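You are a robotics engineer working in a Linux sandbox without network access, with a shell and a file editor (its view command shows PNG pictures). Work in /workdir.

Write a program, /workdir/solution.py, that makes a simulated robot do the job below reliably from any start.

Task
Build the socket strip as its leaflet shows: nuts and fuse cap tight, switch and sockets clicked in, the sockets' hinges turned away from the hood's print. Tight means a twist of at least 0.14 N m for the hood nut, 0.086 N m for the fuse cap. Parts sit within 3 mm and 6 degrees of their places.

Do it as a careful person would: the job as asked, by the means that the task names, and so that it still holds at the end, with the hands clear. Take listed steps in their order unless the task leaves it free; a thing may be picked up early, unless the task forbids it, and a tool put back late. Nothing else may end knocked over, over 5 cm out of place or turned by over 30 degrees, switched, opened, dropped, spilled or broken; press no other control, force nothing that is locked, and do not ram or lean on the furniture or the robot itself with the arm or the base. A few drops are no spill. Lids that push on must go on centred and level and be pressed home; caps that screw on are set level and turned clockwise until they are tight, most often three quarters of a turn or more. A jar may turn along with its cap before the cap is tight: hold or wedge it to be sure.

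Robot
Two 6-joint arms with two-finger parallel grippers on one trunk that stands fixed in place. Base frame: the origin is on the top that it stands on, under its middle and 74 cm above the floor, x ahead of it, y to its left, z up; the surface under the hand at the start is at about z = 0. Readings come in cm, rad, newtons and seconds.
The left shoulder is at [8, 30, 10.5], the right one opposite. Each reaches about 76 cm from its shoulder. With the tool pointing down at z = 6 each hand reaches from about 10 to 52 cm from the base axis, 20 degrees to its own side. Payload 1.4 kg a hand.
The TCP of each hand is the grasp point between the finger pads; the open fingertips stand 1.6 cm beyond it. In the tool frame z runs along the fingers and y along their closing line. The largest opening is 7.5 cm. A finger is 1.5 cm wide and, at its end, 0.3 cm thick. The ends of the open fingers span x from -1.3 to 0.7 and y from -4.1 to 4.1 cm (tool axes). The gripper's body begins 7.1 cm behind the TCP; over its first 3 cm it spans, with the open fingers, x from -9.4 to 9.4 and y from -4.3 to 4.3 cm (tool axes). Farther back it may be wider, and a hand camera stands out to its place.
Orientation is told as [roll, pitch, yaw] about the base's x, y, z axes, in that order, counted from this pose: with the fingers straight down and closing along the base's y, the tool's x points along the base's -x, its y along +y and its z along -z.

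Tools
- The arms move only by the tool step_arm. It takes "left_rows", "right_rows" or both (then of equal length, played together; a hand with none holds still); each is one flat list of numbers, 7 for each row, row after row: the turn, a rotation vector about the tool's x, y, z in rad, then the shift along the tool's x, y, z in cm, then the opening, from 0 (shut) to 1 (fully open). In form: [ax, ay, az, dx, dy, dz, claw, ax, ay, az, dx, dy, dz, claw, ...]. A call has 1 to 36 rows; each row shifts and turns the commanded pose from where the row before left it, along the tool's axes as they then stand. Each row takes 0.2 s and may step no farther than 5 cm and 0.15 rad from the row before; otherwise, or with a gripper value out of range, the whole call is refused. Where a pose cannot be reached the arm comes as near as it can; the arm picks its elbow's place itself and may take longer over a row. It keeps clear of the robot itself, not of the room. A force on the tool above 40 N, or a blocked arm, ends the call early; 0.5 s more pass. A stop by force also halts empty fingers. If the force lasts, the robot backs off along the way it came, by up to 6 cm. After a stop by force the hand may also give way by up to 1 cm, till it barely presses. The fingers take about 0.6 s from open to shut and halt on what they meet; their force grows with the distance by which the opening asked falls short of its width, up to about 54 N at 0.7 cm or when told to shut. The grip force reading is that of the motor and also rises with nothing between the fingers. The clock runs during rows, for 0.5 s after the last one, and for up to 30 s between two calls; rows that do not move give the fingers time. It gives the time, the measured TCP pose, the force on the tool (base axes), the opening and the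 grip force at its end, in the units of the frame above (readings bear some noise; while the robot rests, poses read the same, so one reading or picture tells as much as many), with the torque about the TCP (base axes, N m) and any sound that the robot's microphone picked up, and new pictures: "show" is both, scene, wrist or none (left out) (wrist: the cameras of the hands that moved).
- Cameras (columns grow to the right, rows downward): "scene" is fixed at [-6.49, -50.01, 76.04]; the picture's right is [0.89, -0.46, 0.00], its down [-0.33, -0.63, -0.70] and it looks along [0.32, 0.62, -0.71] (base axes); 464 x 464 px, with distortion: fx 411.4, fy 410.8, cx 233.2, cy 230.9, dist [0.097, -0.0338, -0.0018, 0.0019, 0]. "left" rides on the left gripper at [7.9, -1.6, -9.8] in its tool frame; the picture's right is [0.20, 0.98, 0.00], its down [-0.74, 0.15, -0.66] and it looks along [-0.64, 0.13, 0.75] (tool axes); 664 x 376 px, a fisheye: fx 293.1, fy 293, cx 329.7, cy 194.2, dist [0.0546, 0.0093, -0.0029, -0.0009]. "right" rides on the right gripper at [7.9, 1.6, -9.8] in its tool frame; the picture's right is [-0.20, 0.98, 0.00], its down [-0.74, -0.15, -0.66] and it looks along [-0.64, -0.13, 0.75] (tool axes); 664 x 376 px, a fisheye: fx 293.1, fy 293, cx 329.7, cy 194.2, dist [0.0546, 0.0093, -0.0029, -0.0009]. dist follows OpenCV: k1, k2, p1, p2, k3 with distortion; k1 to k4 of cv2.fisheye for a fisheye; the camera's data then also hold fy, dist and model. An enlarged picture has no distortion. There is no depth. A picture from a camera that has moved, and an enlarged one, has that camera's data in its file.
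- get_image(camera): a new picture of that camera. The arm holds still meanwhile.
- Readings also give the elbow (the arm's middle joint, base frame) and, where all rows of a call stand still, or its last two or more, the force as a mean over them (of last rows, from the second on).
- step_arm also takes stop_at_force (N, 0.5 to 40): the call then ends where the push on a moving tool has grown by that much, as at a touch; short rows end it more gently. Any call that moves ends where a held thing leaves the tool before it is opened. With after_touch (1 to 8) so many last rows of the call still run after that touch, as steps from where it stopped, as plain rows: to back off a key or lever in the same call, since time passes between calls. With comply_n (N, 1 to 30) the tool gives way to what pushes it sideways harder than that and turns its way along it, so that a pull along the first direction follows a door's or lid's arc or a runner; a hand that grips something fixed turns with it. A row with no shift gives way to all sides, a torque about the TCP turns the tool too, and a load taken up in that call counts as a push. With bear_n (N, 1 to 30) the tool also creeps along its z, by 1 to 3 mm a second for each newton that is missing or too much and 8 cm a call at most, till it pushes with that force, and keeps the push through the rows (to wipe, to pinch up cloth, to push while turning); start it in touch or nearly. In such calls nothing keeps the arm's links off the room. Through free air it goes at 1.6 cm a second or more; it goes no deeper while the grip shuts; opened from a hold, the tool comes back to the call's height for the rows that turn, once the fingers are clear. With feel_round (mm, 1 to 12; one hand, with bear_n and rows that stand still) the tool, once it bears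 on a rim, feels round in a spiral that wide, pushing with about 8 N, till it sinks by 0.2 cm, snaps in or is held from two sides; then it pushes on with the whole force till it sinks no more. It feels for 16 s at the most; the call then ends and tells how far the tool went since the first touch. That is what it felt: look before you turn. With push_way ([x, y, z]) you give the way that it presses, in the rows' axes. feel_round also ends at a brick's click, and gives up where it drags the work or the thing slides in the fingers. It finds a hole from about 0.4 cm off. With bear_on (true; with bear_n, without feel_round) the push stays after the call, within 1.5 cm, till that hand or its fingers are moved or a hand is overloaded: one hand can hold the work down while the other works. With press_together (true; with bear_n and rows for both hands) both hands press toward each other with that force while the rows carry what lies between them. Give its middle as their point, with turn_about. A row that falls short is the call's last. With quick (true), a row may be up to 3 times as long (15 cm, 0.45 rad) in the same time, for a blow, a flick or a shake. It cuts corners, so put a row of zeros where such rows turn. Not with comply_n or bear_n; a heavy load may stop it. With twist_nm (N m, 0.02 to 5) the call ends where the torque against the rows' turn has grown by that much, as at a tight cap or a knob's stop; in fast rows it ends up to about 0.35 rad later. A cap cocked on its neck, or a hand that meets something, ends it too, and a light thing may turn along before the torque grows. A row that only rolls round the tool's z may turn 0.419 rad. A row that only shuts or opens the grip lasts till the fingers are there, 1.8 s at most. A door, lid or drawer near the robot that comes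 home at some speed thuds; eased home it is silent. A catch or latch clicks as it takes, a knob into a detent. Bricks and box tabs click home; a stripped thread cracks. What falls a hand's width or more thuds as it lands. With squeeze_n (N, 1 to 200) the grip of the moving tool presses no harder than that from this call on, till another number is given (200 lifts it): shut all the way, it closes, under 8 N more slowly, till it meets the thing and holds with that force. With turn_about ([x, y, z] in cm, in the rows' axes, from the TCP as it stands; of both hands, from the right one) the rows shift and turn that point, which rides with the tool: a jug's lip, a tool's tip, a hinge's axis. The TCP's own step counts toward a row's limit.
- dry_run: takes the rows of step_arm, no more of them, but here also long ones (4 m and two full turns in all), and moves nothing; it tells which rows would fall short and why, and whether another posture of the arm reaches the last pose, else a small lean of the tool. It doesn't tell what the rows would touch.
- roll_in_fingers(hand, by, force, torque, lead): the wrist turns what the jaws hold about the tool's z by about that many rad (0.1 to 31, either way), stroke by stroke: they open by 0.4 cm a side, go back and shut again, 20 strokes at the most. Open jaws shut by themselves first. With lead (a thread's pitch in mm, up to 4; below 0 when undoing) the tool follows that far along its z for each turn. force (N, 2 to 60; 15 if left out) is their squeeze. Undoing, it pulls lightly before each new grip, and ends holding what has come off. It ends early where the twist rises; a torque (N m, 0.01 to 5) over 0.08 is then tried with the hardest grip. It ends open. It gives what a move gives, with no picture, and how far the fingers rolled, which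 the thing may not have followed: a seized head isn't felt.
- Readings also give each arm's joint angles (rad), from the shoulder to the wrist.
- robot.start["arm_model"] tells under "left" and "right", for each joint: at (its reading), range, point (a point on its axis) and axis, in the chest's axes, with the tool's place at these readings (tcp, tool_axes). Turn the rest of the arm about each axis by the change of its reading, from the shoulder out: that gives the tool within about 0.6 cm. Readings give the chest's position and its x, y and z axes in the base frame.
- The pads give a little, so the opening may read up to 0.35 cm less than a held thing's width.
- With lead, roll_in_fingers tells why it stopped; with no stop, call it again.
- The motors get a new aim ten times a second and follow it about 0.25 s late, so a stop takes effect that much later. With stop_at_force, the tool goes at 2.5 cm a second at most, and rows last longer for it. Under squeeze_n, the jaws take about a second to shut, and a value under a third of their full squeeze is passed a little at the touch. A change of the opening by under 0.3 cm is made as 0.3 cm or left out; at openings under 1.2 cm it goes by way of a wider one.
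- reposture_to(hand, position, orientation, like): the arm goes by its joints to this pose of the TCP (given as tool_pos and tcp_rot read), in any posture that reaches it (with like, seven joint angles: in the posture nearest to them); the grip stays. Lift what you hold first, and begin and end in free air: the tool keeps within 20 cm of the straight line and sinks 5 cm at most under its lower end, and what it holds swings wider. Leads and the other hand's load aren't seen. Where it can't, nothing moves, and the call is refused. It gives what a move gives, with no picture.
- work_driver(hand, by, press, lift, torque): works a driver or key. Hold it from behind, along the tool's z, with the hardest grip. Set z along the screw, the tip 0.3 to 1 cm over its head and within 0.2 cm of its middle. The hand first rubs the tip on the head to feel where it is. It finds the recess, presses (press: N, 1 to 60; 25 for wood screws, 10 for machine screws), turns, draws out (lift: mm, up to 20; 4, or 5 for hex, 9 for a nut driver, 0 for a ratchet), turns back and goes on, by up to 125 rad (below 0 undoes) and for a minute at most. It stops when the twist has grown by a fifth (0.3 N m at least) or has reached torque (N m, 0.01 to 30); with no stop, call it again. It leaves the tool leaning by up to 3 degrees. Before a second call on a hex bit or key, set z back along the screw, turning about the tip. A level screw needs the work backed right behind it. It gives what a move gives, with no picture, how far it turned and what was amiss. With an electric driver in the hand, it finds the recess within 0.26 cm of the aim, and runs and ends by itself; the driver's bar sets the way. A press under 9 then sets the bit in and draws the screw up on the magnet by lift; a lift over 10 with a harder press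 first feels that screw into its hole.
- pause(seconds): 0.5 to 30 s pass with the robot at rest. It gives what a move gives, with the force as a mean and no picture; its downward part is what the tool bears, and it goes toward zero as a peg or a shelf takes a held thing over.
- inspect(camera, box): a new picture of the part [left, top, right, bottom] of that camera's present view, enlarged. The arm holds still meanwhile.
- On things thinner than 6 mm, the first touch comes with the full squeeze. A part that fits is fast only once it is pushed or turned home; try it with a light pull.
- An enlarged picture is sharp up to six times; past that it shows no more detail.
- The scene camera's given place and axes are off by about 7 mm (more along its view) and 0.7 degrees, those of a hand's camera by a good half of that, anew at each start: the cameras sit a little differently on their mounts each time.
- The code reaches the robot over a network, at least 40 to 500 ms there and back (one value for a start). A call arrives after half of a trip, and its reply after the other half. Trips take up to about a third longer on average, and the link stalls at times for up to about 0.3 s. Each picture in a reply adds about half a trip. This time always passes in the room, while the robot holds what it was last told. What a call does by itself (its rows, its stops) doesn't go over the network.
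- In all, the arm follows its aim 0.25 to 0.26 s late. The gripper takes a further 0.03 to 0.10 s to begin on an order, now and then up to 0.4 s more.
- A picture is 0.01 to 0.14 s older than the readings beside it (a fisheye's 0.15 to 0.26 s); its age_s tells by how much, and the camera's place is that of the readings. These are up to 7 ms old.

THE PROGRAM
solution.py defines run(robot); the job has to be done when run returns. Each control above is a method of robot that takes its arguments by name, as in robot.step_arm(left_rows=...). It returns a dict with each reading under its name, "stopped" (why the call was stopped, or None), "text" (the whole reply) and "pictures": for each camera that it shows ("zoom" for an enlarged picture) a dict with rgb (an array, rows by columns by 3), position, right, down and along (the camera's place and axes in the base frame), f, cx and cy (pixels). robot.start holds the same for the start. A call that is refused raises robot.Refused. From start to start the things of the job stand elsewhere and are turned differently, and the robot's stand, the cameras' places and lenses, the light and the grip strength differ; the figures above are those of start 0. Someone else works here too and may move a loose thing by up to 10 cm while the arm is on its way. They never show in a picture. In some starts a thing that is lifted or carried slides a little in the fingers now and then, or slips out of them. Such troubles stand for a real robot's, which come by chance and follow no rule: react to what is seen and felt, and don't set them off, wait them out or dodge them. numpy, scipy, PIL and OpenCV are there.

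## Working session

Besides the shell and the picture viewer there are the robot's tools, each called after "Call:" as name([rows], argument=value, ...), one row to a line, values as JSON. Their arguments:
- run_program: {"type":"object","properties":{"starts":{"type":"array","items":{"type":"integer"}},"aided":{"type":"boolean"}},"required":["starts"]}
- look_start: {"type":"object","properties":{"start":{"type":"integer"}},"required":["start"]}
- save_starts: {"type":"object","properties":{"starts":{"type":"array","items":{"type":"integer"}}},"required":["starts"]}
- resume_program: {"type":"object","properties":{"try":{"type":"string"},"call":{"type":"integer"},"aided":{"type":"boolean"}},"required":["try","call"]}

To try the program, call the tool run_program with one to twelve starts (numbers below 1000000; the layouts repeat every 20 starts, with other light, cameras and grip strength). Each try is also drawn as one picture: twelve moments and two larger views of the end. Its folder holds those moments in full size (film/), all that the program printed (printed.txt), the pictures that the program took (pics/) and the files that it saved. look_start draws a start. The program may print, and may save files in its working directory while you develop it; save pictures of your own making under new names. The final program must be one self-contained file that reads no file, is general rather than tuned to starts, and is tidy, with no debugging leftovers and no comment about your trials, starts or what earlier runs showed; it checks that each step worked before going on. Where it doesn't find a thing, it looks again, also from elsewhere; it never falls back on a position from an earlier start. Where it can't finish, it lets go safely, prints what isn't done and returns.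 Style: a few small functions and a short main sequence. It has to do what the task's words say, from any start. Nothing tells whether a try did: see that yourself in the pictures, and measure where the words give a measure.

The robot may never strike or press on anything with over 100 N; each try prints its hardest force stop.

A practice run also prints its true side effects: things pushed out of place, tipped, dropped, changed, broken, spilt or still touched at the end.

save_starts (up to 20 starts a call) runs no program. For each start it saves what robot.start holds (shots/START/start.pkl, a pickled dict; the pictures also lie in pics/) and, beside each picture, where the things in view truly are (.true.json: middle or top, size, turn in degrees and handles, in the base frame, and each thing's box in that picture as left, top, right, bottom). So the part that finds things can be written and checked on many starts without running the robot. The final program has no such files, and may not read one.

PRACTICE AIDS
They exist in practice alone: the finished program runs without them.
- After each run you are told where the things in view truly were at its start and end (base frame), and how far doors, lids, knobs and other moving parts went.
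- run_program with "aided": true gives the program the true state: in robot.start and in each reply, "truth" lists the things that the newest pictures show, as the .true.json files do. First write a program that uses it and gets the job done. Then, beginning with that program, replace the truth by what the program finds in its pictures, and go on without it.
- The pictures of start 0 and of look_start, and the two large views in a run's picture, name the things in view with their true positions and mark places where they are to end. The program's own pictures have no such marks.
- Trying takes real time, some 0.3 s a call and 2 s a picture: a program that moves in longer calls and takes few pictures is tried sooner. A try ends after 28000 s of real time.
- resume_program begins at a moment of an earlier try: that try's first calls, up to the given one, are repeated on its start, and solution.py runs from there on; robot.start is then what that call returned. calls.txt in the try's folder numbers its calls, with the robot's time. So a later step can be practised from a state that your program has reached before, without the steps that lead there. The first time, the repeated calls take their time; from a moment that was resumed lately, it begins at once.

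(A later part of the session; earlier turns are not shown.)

View /workdir/runs/028_start6/film.png

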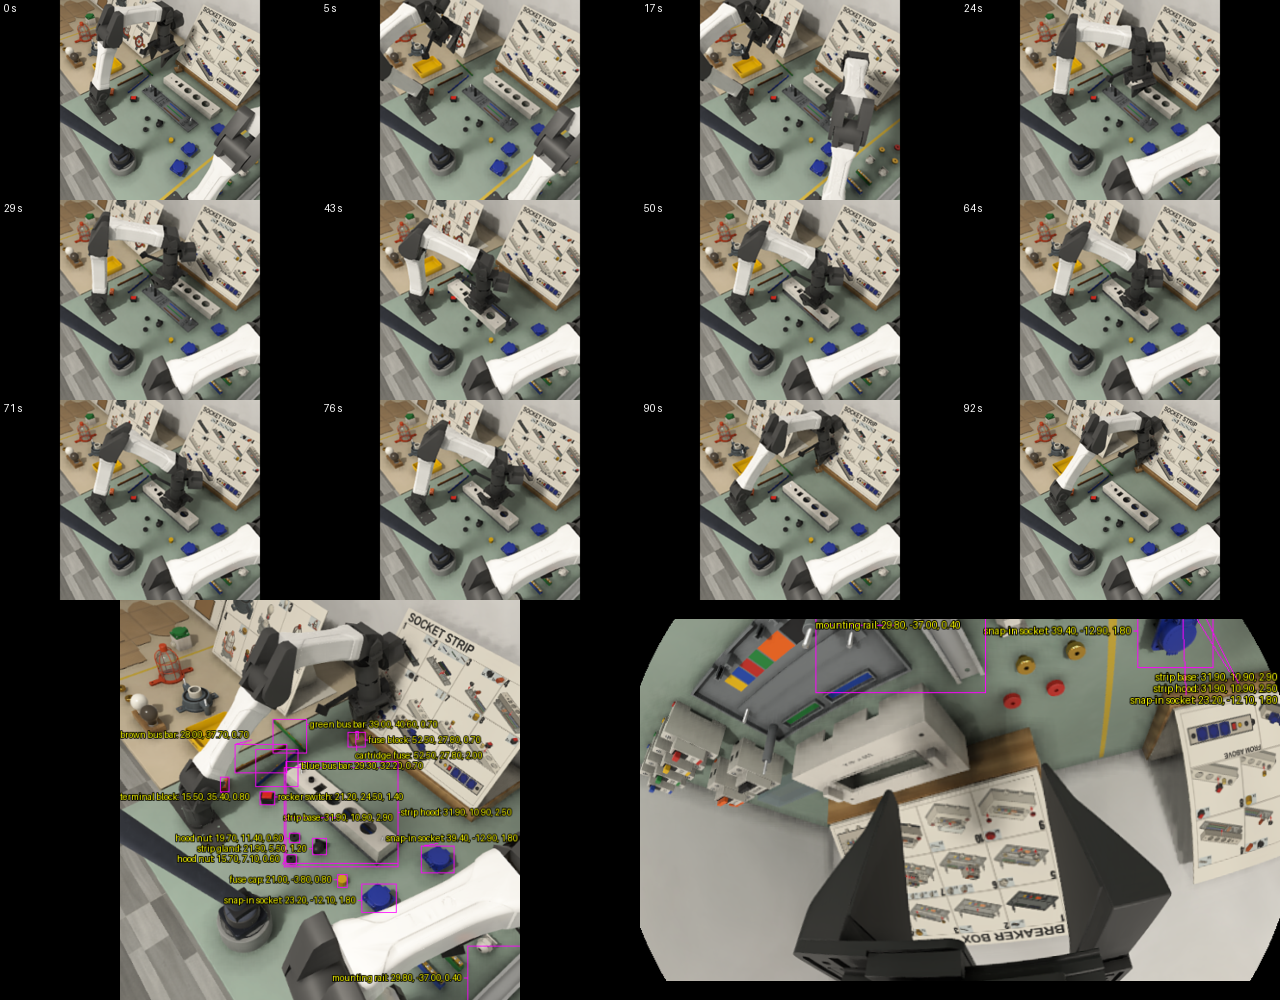

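```bash
cd /workdir && wc -l src/*.py dev/*.py && ls runs | tail -20
```

```text
   47 src/a_geometry.py
   99 src/b_solids.py
  113 src/c_shapes.py
  164 src/d_vision.py
  179 src/e_arm.py
   98 src/f_parts.py
   66 src/g_scene.py
  109 src/h_motion.py
  107 src/i_plan.py
   70 src/j_work.py
  156 src/k_fit.py
   34 dev/armfit.py
   62 dev/env.py
   62 dev/exp.py
   44 dev/exp_cage.py
   11 dev/fake.py
   91 dev/harness.py
   95 dev/lib0.py
   81 dev/models.py
   14 dev/mont.py
   30 dev/prod.py
   19 dev/rect.py
   10 dev/replay.py
 1761 total
024_start4
024_start6
024_start8
025_start1
025_start3
025_start4
025_start6
025_start8
026_start1
026_start3
026_start4
026_start6
026_start8
027_start1
027_start3
027_start4
027_start6
028_start1
028_start4
028_start6
```

```bash
cd /workdir && cat src/a_geometry.py src/b_solids.py src/c_shapes.py
```

```text
import functools
import itertools
from collections import namedtuple

import cv2
import numpy as np
from scipy.spatial import ConvexHull
from scipy.spatial.transform import Rotation

# ---------------------------------------------------------------- geometry

inv = np.linalg.inv
norm = np.linalg.norm


def pose(position=(0, 0, 0), turn=(0, 0, 0)):
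    """A 4 x 4 pose from a position and a rotation vector or matrix."""
    out, turn = np.eye(4), np.asarray(turn, float)
    out[:3, :3] = turn if turn.ndim == 2 else cv2.Rodrigues(turn)[0]
    out[:3, 3] = position
    return out


def shift(x=0.0, y=0.0, z=0.0):
    return pose((x, y, z))


def spin(x=0.0, y=0.0, z=0.0):
    """A turn whose rotation vector is given in degrees."""
    return pose(turn=np.radians([x, y, z]))


def twist(frame):
    """Position and rotation vector of a pose, as six numbers."""
    return np.r_[frame[:3, 3], Rotation.from_matrix(frame[:3, :3]).as_rotvec()]


def apply(frame, points):
    return np.asarray(points, float) @ frame[:3, :3].T + frame[:3, 3]


def heading(frame):
    return np.degrees(np.arctan2(frame[1, 0], frame[0, 0]))


def wrap(degrees):
    return (degrees + 180) % 360 - 180
# ---------------------------------------------------------------- solid models

Solid = namedtuple("Solid", "points colour hole", defaults=[False])


def box(xs, ys, zs, colour):
    return Solid(np.array(list(itertools.product(xs, ys, zs)), float), colour)


def lathe(profile, colour, at=(0, 0), sides=28):
    """The solid that (radius, height) pairs sweep round an upright axis."""
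    angles = np.arange(sides) * 2 * np.pi / sides
    return Solid(np.array([(at[0] + r * np.cos(a), at[1] + r * np.sin(a), z)
                           for r, z in profile for a in angles]), colour)


def disc(radius, zs, colour, at=(0, 0), sides=28):
    return lathe([(radius, z) for z in zs], colour, at, sides)


def moved(frame, solid):
    return solid._replace(points=apply(frame, solid.points))


def hole(solid):
    return solid._replace(hole=True)


def both(value):
    return -value, value


class Shape:
    """Convex solids with their edges and a ray caster. A hole is cut out of the solids before it."""

    def __init__(self, solids):
        self.solids = solids
        self.points = np.vstack([solid.points for solid in solids])
        planes, owner, edges, first = [], [], [], 0
        for index, solid in enumerate(solids):
            hull = ConvexHull(solid.points)
            faces = hull.equations
            same = (faces[:, :3] @ faces[:, :3].T > 1 - 1e-7).argmax(1)
            kept, face = np.unique(same, return_inverse=True)
            for i, neighbours in enumerate(hull.neighbors):
                for corner, j in enumerate(neighbours):
                    if face[i] < face[j]:
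                        ends = first + np.delete(hull.simplices[i], corner)
                        edges.append([*ends, len(planes) + face[i], len(planes) + face[j]])
            planes += list(faces[kept])
            owner += [index] * len(kept)
            first += len(solid.points)
        self.planes, self.owner, self.edges = np.array(planes), np.array(owner), np.array(edges)
        self.starts = np.searchsorted(self.owner, np.arange(len(solids)))
        self.holes = np.array([solid.hole for solid in solids])
        self.colours = np.array([solid.colour for solid in solids], float)

    def cast(self, frame, eye, rays):
        """Depth and shaded colour that each ray from the eye meets, the shape being at frame."""
        eye, rays = apply(inv(frame), eye), (rays @ frame[:3, :3]).astype(np.float32)
        rate = rays @ self.planes[:, :3].T.astype(np.float32)
        rate[rate == 0] = 1e-9
        depth = -(self.planes @ np.r_[eye, 1]).astype(np.float32) / rate
        enter = np.maximum.reduceat(np.where(rate < 0, depth, 0), self.starts, axis=1)
        leave = np.minimum.reduceat(np.where(rate > 0, depth, 1e6), self.starts, axis=1)
        met, wall = enter.copy(), np.tile(np.arange(len(self.solids)), (len(rays), 1))
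        for h in np.flatnonzero(self.holes):
            inside = (met[:, :h] > enter[:, [h]] - 1e-3) & (met[:, :h] < leave[:, [h]])
            met[:, :h], wall[:, :h] = np.where(inside, leave[:, [h]], met[:, :h]), np.where(inside, h, wall[:, :h])
        met[(met > leave - 1e-3) | self.holes] = 1e6
        rows, nearest = np.arange(len(rays)), met.argmin(1)
        met, wall = met[rows, nearest], wall[rows, nearest]
        face = np.where(self.owner == wall[:, None], np.abs(depth - met[:, None]), 1e9).argmin(1)
        upward = np.clip(self.planes[face, :3] @ frame[2, :3], 0, 1)
        return met, self.colours[wall] * (0.62 + 0.38 * upward[:, None])

    def drawn_edges(self, eye):
        """Point numbers of the edges that are creases or outlines for an eye in the shape's frame."""
        one, other = self.planes[self.edges[:, 2]], self.planes[self.edges[:, 3]]
        sees_one, sees_other = one @ np.r_[eye, 1] > 0, other @ np.r_[eye, 1] > 0
        crease = (one[:, :3] * other[:, :3]).sum(1) < 0.8
        return self.edges[(sees_one != sees_other) | (crease & sees_one), :2]

    def distance(self, points):
        """About how far each point, in the shape's frame, is outside it."""
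        heights = np.maximum.reduceat(points @ self.planes[:, :3].T + self.planes[:, 3], self.starts, axis=1)
        return heights[:, ~self.holes].min(1)

    def wire(self):
        """Points along the edges."""
        ends = self.points[self.edges[:, :2]]
        points = [ends[:, 0] + share * (ends[:, 1] - ends[:, 0]) for share in np.linspace(0, 1, 7)]
        return np.unique(np.vstack(points).round(2), axis=0)

    def gap(self, points, most):
        """The least distance of any of the points, if it is under the most."""
        near = ((points > self.points.min(0) - most) & (points < self.points.max(0) + most)).all(1)
        return self.distance(points[near]).min(initial=most)
# ---------------------------------------------------------------- the shapes of the kit (cm)
# The strip's x runs from the gland's end to the sockets' end; the hood's print is on its -y side.

MAT, GREY, FLOOR = (122, 138, 120), (116, 116, 118), (94, 94, 96)
BLACK, WHITE, STEEL, DARK = (42, 42, 42), (215, 210, 200), (290, 290, 285), (52, 51, 48)
BROWN, GREEN, BLUE, NAVY = (120, 65, 40), (40, 135, 55), (40, 70, 165), (42, 52, 145)
BRASS, ORANGE, RED, YELLOW = (190, 145, 50), (230, 100, 35), (205, 42, 35), (220, 172, 30)
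WOOD, GLASS, NICKEL, SHADE = (180, 130, 80), (235, 222, 205), (190, 186, 180), (10, 10, 10)

STUDS, TUBE, SWITCH_X, SOCKET_XS = (-13.0, 14.0), -9.4, -6.2, (-1.4, 4.2, 9.8)
LANES = {"brown": (-2, BROWN), "green": (0, GREEN), "blue": (2, BLUE)}


def base_shape():
    solids = [box((-16.1, 16.05), both(3.25), (0.05, 0.3), FLOOR), box((15.85, 16.15), both(3.35), (0, 0.9), GREY),
              disc(0.7, (0.3, 5.03), BLACK, (TUBE, 0)), disc(0.36, (5.02, 5.032), SHADE, (TUBE, 0), 20)]
    for side in (-1, 1):
        solids += [box(xs, np.multiply(side, ys), zs, GREY) for xs, ys, zs in [
            (both(16.15), (3.05, 3.35), (0, 0.9)), ((-16.15, -15.85), (1.4, 3.35), (0, 0.9)),
            ((-15.38, -14.62), (1.35, 1.55), (0.3, 2.1)), ((-15.38, -15.19), (1, 1.55), (0.3, 2.1)),
            ((-14.81, -14.62), (1, 1.55), (0.3, 2.1)), ((-7.32, -5.08), (1.95, 2.12), (0.3, 0.8))]]
        solids.append(box((SWITCH_X + 0.95 * side, SWITCH_X + 1.12 * side), both(2.12), (0.3, 0.8), GREY))
    for x in STUDS:
        solids += [disc(0.6, (0.3, 3.78), GREY, (x, 0), 20),
                   lathe([(0.25, 3.78), (0.25, 5.65), (0.12, 5.8)], STEEL, (x, 0), 14)]
    for y, colour in LANES.values():
        solids.append(box((-1, 9.4), (y - 0.3, y + 0.3), (0.29, 0.303), colour))
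        for end, wall, mouth in ((-3.81, -3.64, -2.4), (12.21, 12.04, 10.8)):
            solids.append(box((end, wall), (y - 0.52, y + 0.52), (0.3, 0.88), GREY))
            solids += [box((end, mouth), (y + 0.35 * side, y + 0.52 * side), (0.3, 0.88), GREY) for side in (-1, 1)]
    return Shape(solids)


def hood_shape():
    plate = (3.6, 3.8)
    holes = [disc(0.315, plate, NICKEL, (x, 0), 16) for x in STUDS]
    holes += [disc(1.84, plate, NICKEL, (x, 0), 40) for x in SOCKET_XS]
    holes += [disc(0.75, plate, NICKEL, (TUBE, 0), 24), box((-15.8, -15.5), both(0.99), (0, 2.2), NICKEL),
              box((SWITCH_X - 1.04, SWITCH_X + 1.04), both(1.435), plate, NICKEL)]
    return Shape([box(both(15.5), both(2.7), (0.1, 3.602), (60, 62, 58)),
                  box(both(15.8), both(3), (0, 3.8), WHITE), *map(hole, holes)])


def bar_shape(colour):
    clips = [box((x - 0.38, x + 0.38), both(0.18), (1.1, 1.38), BRASS) for x in (-5.6, 0, 5.6)]
    return Shape([box(both(7.8), both(0.295), (0, 1.1), colour), box(both(7.4), both(0.05), (1.1, 1.25), BRASS), *clips])


def block_shape():
    screws = [lathe([(0.257, 1.47), (0.18, 1.49)], WHITE, (x, y), 12) for x in both(0.4) for y in (-1.21, 0, 1.21)]
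    return Shape([box(both(0.893), both(1.895), (0, 1.47), ORANGE), *screws])


def gland_shape():
    turned = [disc(0.89, (0.13, 0.85), BLACK), moved(spin(z=30), disc(1.385, (0.85, 1.75), BLACK, sides=6)),
              lathe([(1.134, 1.75), (1.02, 2.37), (0.63, 2.75)], BLACK)]
    return Shape([box(both(0.13), both(1.29), (0, 2.4), BLACK),
                  *(moved(shift(z=1.2) @ spin(y=-90), solid) for solid in turned)])


def nut_shape():
    return Shape([lathe([(0.99, 0), (1.07, 0.17), (1.07, 1), (0.99, 1.15)], BLACK),
                  disc(0.28, (1.14, 1.152), SHADE, sides=16)])


def cap_shape():
    return Shape([lathe([(0.9, 0), (0.97, 0.1), (0.97, 1.5), (0.9, 1.6)], YELLOW)])


def fuse_shape():
    return Shape([disc(0.29, (0.65, 2.55), GLASS, sides=16),
                  disc(0.3, (2.55, 3.2), NICKEL, sides=16), disc(0.3, (0, 0.65), NICKEL, sides=16)])


def holder_shape():
    return Shape([box(both(1.78), both(1.78), (0, 1.38), WOOD)])


def switch_shape():
    rocker = [Solid(np.array([(x, y, z) for x in both(0.895) for y, z in ((0, 2), (end, 2), (0, 2.42), (end, top))]), RED)
              for end, top in ((-1.2, 2.43), (1.2, 2.66))]
    return Shape([box(both(0.975), both(1.39), (0, 1.78), BLACK), box(both(1.25), both(1.65), (1.78, 2), BLACK), *rocker])


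def socket_shape():
    """The lid's hinge is on the +y side."""
    corners = [disc(0.49, (2.2, 2.52), NAVY, (x, y), 12).points for x in both(2.01) for y in both(2.01)]
    return Shape([Solid(np.vstack(corners), NAVY), disc(1.79, (0.9, 2.2), BLACK),
                  lathe([(2.175, 2.52), (2.175, 3.47), (1.85, 3.6)], NAVY, sides=36),
                  box(both(0.79), (2.03, 2.63), (3.14, 3.5), NAVY), box(both(0.81), (-2.68, -1.9), (3.15, 3.3), NAVY),
                  *(box((0.89 * side, 1.11 * side), (2, 2.62), (2.52, 3.44), NAVY) for side in (-1, 1)),
                  *(hole(disc(0.2, (2.2, 2.52), NAVY, (x, y), 10)) for x in both(1.9) for y in both(1.9))])


FINGERTIP = 1.6
FINGER = [(FINGERTIP, 0.5, -0.45, 0, 0.33), (-0.825, 0.44, -2.68, 0.055, 0.76), (-5, 0.65, -6.65, 0.39, 2.24)]


@functools.lru_cache(None)
def finger_shape(width):
    """Both fingers in the tool's frame; FINGER lists cuts as z, front x, back x, inner y and outer y."""
    return Shape([Solid(np.array([(x, side * (width / 2 + y), z) for z, front, back, inner, outer in cuts
                                  for x, y in ((front, inner), (front, outer), (back, inner), (back, inner + 0.25))]), DARK)
                  for side in (-1, 1) for cuts in (FINGER[:2], FINGER[1:])])


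@functools.lru_cache(None)
def hand_shape(width):
    """The fingers with the gripper's body and camera."""
    fingers = finger_shape(width).solids
    roots = [solid.points[solid.points[:, 2] < -4] for solid in fingers]
    neck = Solid(np.vstack([*roots, box((-9.4, 1), both(4.3), [-7.1], DARK).points]), DARK)
    return Shape([*fingers, neck, box((-9.4, 10.5), both(4.3), (-12, -7.1), DARK)])
```

```bash
cd /workdir && cat src/d_vision.py src/e_arm.py
```

```text
# ---------------------------------------------------------------- fitting shapes to pictures

Body = namedtuple("Body", "shape frame blind", defaults=[False])
Outline = namedtuple("Outline", "points normals contrast ends along")
Fit = namedtuple("Fit", "frame quality count info")
GOOD = 0.45  # the share of a shape's edges that a picture has to bear out
VIVID = np.float32(2.5 * np.eye(3) - 0.5)  # hue counts for more than brightness, which shadows change


class Picture:
    """An enlarged picture with its pinhole camera."""

    def __init__(self, data, frame):
        self.frame, self.rgb = frame, data["rgb"]
        self.f, self.centre = data["f"], np.array([data["cx"], data["cy"]])
        self.size = np.array(self.rgb.shape[1::-1])
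        self.levels = {}

    @property
    def eye(self):
        return self.frame[:3, 3]

    def pixels(self, points):
        seen = apply(inv(self.frame), points)
        return self.centre + self.f * seen[..., :2] / np.maximum(seen[..., 2:], 0.5)

    def rays(self, pixels):
        flat = (pixels - self.centre) / self.f
        return np.c_[flat, np.ones(len(flat))] @ self.frame[:3, :3].T

    def bounds(self, body):
        pixels = self.pixels(apply(body.frame, body.shape.points))
        return np.clip(pixels.min(0) - 20, 0, self.size), np.clip(pixels.max(0) + 20, 0, self.size)

    def holds(self, pixels, margin=4):
        return ((pixels > margin) & (pixels < self.size - 1 - margin)).all(-1)

    def gradients(self, step=1):
        """Colour steps across and down the picture shrunk by step, in grey levels of a sharp edge."""
        if step not in self.levels:
            smooth = cv2.GaussianBlur(self.rgb @ VIVID, (0, 0), 0.9 * step)[::step, ::step]
            gain = 0.42 * 130 / np.clip(np.median(self.rgb), 70, 190)
            self.levels[step] = [cv2.Sobel(smooth, -1, *way) * np.float32(gain) for way in ((1, 0), (0, 1))]
        return self.levels[step]


def outline(picture, body, others, spacing=5.0, limit=900):
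    """Points on a body's visible edges, with the colour step that is expected across each."""
    shape, frame = body.shape, body.frame
    ends = shape.drawn_edges(apply(inv(frame), picture.eye))
    tips = picture.pixels(apply(frame, shape.points[ends]))
    length = np.minimum(norm(tips[:, 1] - tips[:, 0], axis=1), 2500)
    total = np.r_[0, np.cumsum(length)]
    marks = np.arange(spacing / 2, total[-1], spacing)
    edge = np.searchsorted(total, marks) - 1
    ends, along = ends[edge], (marks - total[edge]) / length[edge]
    run = shape.points[ends[:, 1]] - shape.points[ends[:, 0]]
    points = shape.points[ends[:, 0]] + along[:, None] * run
    pixels = picture.pixels(apply(frame, points))
    depth = apply(inv(picture.frame) @ frame, points)[:, 2]
    keep = np.flatnonzero(picture.holds(pixels) & (depth > 2))
    if len(keep) > 2 * limit:
        keep = keep[np.linspace(0, len(keep) - 1, 2 * limit).astype(int)]
    ends, along, run, points, pixels, depth = (a[keep] for a in (ends, along, run, points, pixels, depth))
    normals = (picture.pixels(apply(frame, points + 1e-3 * run)) - pixels)[:, ::-1] * [1, -1]
    normals /= norm(normals, axis=1, keepdims=True) + 1e-12
    rays = picture.rays(np.vstack([pixels, pixels - 1.5 * normals, pixels + 1.5 * normals]))
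    nearest, colour = np.full(len(rays), 1e5), np.tile(np.array(MAT, float), (len(rays), 1))
    for each in [body, *others]:
        met, shade = each.shape.cast(each.frame, picture.eye, rays)
        colour[met < nearest] = np.nan if each.blind else shade[met < nearest]
        nearest = np.minimum(nearest, met)
    _, before, after = colour.reshape(3, -1, 3)
    contrast = np.nan_to_num(after - before) @ VIVID
    seen = (nearest[:len(points)] > depth - 0.04) & (norm(contrast, axis=1) > 24)
    return Outline(*(a[seen] for a in (points, normals, contrast, ends, along)))


def importance(edges):
    return np.minimum(norm(edges.contrast, axis=1) / 150, 1)


def agreement(step, expected):
    """How well a measured colour step bears out an edge of the expected size, from 0 to 1."""
    return np.tanh(np.maximum(step, 0) / (10 + 0.25 * expected)) ** 2


def edge_offsets(picture, frame, edges, reach):
    """Offsets and strengths of the matching colour steps across each outline point."""
    offsets = np.arange(-reach - 1, reach + 2, dtype=float)
    pixels = picture.pixels(apply(frame, edges.points))
    grid = (pixels[:, None] + offsets[:, None] * edges.normals[:, None]).astype(np.float32)
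    across, down = (cv2.remap(g, grid, None, cv2.INTER_LINEAR) for g in picture.gradients(1))
    steps = across * edges.normals[:, None, :1] + down * edges.normals[:, None, 1:]
    size = norm(edges.contrast, axis=1, keepdims=True)
    profile = np.einsum("nsc,nc->ns", steps, edges.contrast / size)
    low, mid, high = profile[:, :-2], profile[:, 1:-1], profile[:, 2:]
    peak = (mid > low) & (mid >= high)
    fine = np.where(peak, 0.5 * (low - high) / np.minimum(low - 2 * mid + high, -1e-6), 0)
    return offsets[1:-1] + fine, peak * agreement(mid, size)


def edge_rates(picture, frame, edges):
    """Pixels that each outline point moves across its edge for a twist of the body in its own frame."""
    relative = inv(picture.frame) @ frame
    seen = apply(relative, edges.points)
    inward = -(edges.normals * seen[:, :2]).sum(1) / seen[:, 2]
    pull = (np.c_[edges.normals, inward] * picture.f / seen[:, 2:]) @ relative[:3, :3]
    return np.c_[pull, np.cross(edges.points, pull)]


def nearest_edges(offsets, strength, moved_by, width):
    """For each outline point, the way to the edge that most likely is its own, and the trust in it."""
    gaps = offsets - moved_by[:, None]
    weight = strength * np.exp(-0.5 * (gaps / width) ** 2)
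    total = weight.sum(1)
    return (weight * gaps).sum(1) / (total + 1e-9), total / (total + 0.25)


def leeway(shifts, turns):
    """The covariance of a pose that may be off by so many cm and degrees along and about its axes."""
    return np.diag(np.r_[np.ones(3) * shifts, np.ones(3) * np.radians(turns)] ** 2)


def refine(picture, body, others, prior, spread, reaches=(12, 6, 3)):
    """Fit a body to the picture's edges; spread is the covariance of its pose about the prior."""
    frame, stiffness = body.frame, inv(spread)
    for reach in reaches:
        edges = outline(picture, body._replace(frame=frame), others)
        if len(edges.points) < 8:
            return Fit(frame, 0.0, 0, stiffness)
        offsets, strength = edge_offsets(picture, frame, edges, reach)
        rates, step = edge_rates(picture, frame, edges), np.zeros(6)
        drift = twist(inv(prior) @ frame)
        for width in np.geomspace(0.6 * reach, max(0.2 * reach, 0.8), 6):
            gaps, trust = nearest_edges(offsets, strength, rates @ step, width)
            weight = trust * importance(edges) / (8 * (0.3 + 0.2 * width) ** 2)
            info = rates.T @ (weight[:, None] * rates) + stiffness
            step += np.linalg.solve(info, rates.T @ (weight * gaps) - stiffness @ (drift + step))
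        frame = frame @ pose(step[:3], step[3:])
    slack = np.clip(0.03 * picture.f / norm(frame[:3, 3] - picture.eye), 1.6, 3)
    near = np.exp(-0.5 * ((offsets - (rates @ step)[:, None]) / slack) ** 2)
    return Fit(frame, np.average((strength * near).max(1), weights=importance(edges)), len(near), info)


def slide(picture, body, others, reach, step=3):
    """The frame that the best shift across the picture, by up to reach cm, gives a body, and its score."""
    edges = outline(picture, body, others, spacing=2.0 * step, limit=200)
    if len(edges.points) < 8:
        return 0.0, body.frame
    points = apply(body.frame, edges.points)
    depth = np.median(apply(inv(picture.frame), points)[:, 2])
    span = int(reach * picture.f / depth / step) + 1
    field = np.pad(np.dstack(picture.gradients(step)), ((span, span + 1), (span, span + 1), (0, 0)))
    size = norm(edges.contrast, axis=1)
    weight = importance(edges)
    probes = (edges.normals[:, :, None] * (edges.contrast / size[:, None])[:, None]).reshape(-1, 6)
    score = np.zeros((2 * span + 1,) * 2, np.float32)
    corners = np.round(picture.pixels(points) / step).astype(int)
    for (u, v), probe, expected, w in zip(corners, probes.astype(np.float32), size, weight):
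        score += w * agreement(field[v:v + 2 * span + 1, u:u + 2 * span + 1] @ probe, np.float32(expected))
    v, u = np.unravel_index(score.argmax(), score.shape)
    way = picture.frame[:3, :2] @ (np.array([u, v]) - span) * step * depth / picture.f
    return score.max() / weight.sum(), shift(*way) @ body.frame
# ---------------------------------------------------------------- arms

JOINTS = [0, 1, 3, 4, 5, 6]
DOWN = spin(y=180)
WIDEST = 7.5
DRAG = np.array([0.0045, 0.012, 0.0085, 0.006, 0.005, 0.005])  # rad by which friction keeps each joint behind
STIFFNESS = np.array([80, 80, 80, 10, 10, 10]) * 100  # N cm per rad


class Failure(Exception):
    """A step did not work."""


def pointing(position, yaw=0.0, tilt=0.0):
    """A tool pose with the fingers down, facing yaw, and tilted forward by tilt."""
    return shift(*position) @ spin(z=yaw) @ spin(y=-tilt) @ DOWN


class Chain:
    """The kinematics of one arm: a swivel, three joints in an upright plane, and a wrist that leans and rolls."""

    def __init__(self, start, hand):
        model, chest = start["arm_model"][hand], np.array(start["chest position"])
        self.zero, self.points, self.axes = (np.array(model[key])[JOINTS] for key in ("at", "point", "axis"))
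        self.points = self.points + chest
        self.axes /= norm(self.axes, axis=1, keepdims=True)
        self.low, self.high = np.array(model["range"])[JOINTS].T
        self.home = pose(model["tcp"] + chest, Rotation.from_matrix(np.transpose(model["tool_axes"])).as_matrix())
        self.foot = self.points[0] * [1, 1, 0]
        lean, roll = apply(inv(self.home), self.points[4:])
        self.wrist = np.r_[roll[:2], lean[2]]
        self.links = norm(np.diff([*self.points[1:4], apply(self.home, self.wrist)], axis=0), axis=1)
        self.shoulder = complex(self.points[1, 2], norm((self.points[1] - self.foot)[:2]))
        self.signs = np.sign(self.axes[range(6), [2, 1, 1, 1, 0, 2]])
        self.datum = self.zero - self.signs * self.bends(self.home)

    def motion(self, angles):
        """The tool's pose and how each joint shifts and turns it."""
        turn, offset, axes, points = np.eye(3), np.zeros(3), np.zeros((6, 3)), np.zeros((6, 3))
        for i, angle in enumerate(angles - self.zero):
            axes[i], points[i] = turn @ self.axes[i], turn @ self.points[i] + offset
            turn = turn @ cv2.Rodrigues(self.axes[i] * angle)[0]
            offset = points[i] - turn @ self.points[i]
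        frame = pose(offset, turn) @ self.home
        return frame, np.vstack([np.cross(axes, frame[:3, 3] - points).T, axes.T])

    def tool(self, angles):
        return self.motion(angles)[0]

    def bends(self, frame):
        """The angles between the links that put the tool at the frame; not numbers if it is too far."""
        x, y, z = apply(frame, self.wrist) - self.foot
        swivel = np.arctan2(y, x)
        turn = pose(turn=(0, 0, -swivel)) @ frame @ DOWN
        pitch, lean, roll = np.arctan2(turn[0, 2], turn[2, 2]), -np.arcsin(turn[1, 2]), np.arctan2(*turn[1, :2])
        upper, fore, hand = self.links
        span = complex(z, np.hypot(x, y)) + hand * np.exp(1j * pitch) - self.shoulder
        cosine = (abs(span) ** 2 - upper ** 2 - fore ** 2) / (2 * upper * fore)
        elbow = np.arccos(cosine) if abs(cosine) < 0.98 else np.nan
        rise = np.angle(span) - np.angle(upper + fore * np.exp(1j * elbow))
        return np.array([swivel, rise, elbow, pitch - rise - elbow, lean, roll])

    def solve(self, frame):
        return self.datum + self.signs * self.bends(frame)

    def polish(self, frame, angles):
        """Bring angles that nearly give the frame right onto it."""
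        now, rates = self.motion(angles)
        miss = np.r_[frame[:3, 3] - now[:3, 3], cv2.Rodrigues(frame[:3, :3] @ now[:3, :3].T)[0].ravel()]
        return angles + np.linalg.solve(rates, miss)


class Arm:
    """One arm with its camera. Its error, six joint offsets and a shift, is found by looking."""

    def __init__(self, robot, hand):
        self.robot, self.hand, self.chain = robot, hand, Chain(robot.start, hand)
        self.lens = robot.start["pictures"][hand]
        self.error, self.opening, self.load, self.grip = np.zeros(9), WIDEST, None, None
        self.note(robot.start)
        self.aim, self.command = self.read, self.tool
        axes = Rotation.from_matrix(np.transpose([self.lens[key] for key in ("right", "down", "along")]))
        self.mount = inv(self.tool) @ pose(self.lens["position"], axes.as_matrix())

    def note(self, reply):
        self.reply = reply
        turn = Rotation.from_euler("xyz", self.reading("tcp_rot")).as_matrix()
        frame = pose(self.reading("tool_pos"), turn) @ DOWN
        self.read = self.chain.polish(frame, np.array(self.reading("joint angles"))[JOINTS])

    def reading(self, name):
        return self.reply[f"{self.hand}_{name}"]

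    def tool_at(self, angles):
        """Where the tool truly is at these readings."""
        return shift(*self.error[6:]) @ self.chain.tool(angles + self.error[:6])

    @property
    def tool(self):
        return self.tool_at(self.read)

    @property
    def width(self):
        return self.reading("gripper_width")

    def solve(self, frame):
        """The readings at which the tool is truly at the frame."""
        frame = shift(*-self.error[6:]) @ frame
        return self.chain.polish(frame, self.chain.solve(frame)) - self.error[:6]

    def room(self, frame):
        """By how many rad the joints stay within their limits with the tool at the frame."""
        angles = self.chain.solve(shift(*-self.error[6:]) @ frame) - self.error[:6]
        room = np.minimum(angles - self.chain.low, self.chain.high - angles).min()
        return -1.0 if np.isnan(room) else room

    def rows(self, route, pace=1.0):
        """Rows, rounded as the robot takes them, through a list of joint angles, and the pose that they command."""
        rows, begin, command = [], self.aim, self.command
        for goal in np.clip(route, self.chain.low + 0.003, self.chain.high - 0.003):
            for count in itertools.count(max(1, int(np.abs(goal - begin).max() / 0.2 / pace))):
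                frames = [self.chain.tool(angles) for angles in np.linspace(begin, goal, count + 1)]
                steps = [twist(inv(a) @ b) for a, b in zip(frames, frames[1:])]
                if max(max(norm(step[:3]) / 4.8, norm(step[3:]) / 0.148) for step in steps) < pace:
                    break
            for frame in frames[1:]:
                step = twist(inv(command) @ frame)
                way, turn = step[:3].round(2), step[3:].round(4)
                rows.append([*turn, *way, self.opening / WIDEST])
                command = command @ pose(way, turn)
            begin = goal
        return np.array(rows), command

    def allows(self, route):
        """Whether the robot can follow the route without meeting itself."""
        rows = self.rows(route, pace=3)[0]
        return "fall short" not in self.robot.dry_run(**{self.hand + "_rows": rows.ravel().tolist()})["text"]

    def reset_aim(self):
        """Tell the arm to stay where it is, so that its aim is known again."""
        self.aim, self.command = self.read, self.chain.tool(self.read)
        self.note(self.robot.reposture_to(hand=self.hand, position=self.reading("tool_pos"),
                                          orientation=self.reading("tcp_rot")))

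    def play(self, route, pace=1.0, **options):
        """Follow the route; returns whether it ran to its end."""
        rows, self.command = self.rows(route, pace)
        self.aim = np.clip(route[-1], self.chain.low + 0.003, self.chain.high - 0.003)
        for first in range(0, len(rows), 36):
            self.note(self.robot.step_arm(**{self.hand + "_rows": rows[first:first + 36].ravel().tolist()}, **options))
            if self.reply["stopped"] or "out of reach" in self.reply["text"]:
                self.reset_aim()
                return False
        return True

    def picture(self, point, radius):
        """An enlarged picture of what lies within the radius round a point."""
        seen = apply(inv(self.tool @ self.mount), point)
        lens = self.lens
        matrix = np.array([[lens["f"], 0, lens["cx"]], [0, lens["fy"], lens["cy"]], [0, 0, 1]])
        middle = cv2.fisheye.projectPoints(seen[None, None], np.zeros(3), np.zeros(3), matrix, np.array(lens["dist"]))[0]
        half = np.clip(lens["f"] * np.arctan(radius / norm(seen)), 56, 230) * np.array([1, 0.5])
        middle = np.clip(middle.ravel(), half, lens["rgb"].shape[1::-1] - half)
        reply = self.robot.inspect(camera=self.hand, box=np.r_[middle - half, middle + half].astype(int).tolist())
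        return HandPicture(self, reply["pictures"]["zoom"])


class HandPicture(Picture):
    """A picture from a hand's camera, whose place follows the arm's calibration."""

    def __init__(self, arm, data):
        super().__init__(data, None)
        self.arm, self.read, self.width = arm, arm.read, round(arm.width, 1)
        self.update()

    def update(self):
        self.tool = self.arm.tool_at(self.read)
        self.frame = self.tool @ self.arm.mount
        self.fingers = Body(finger_shape(self.width), self.tool, blind=True)
```

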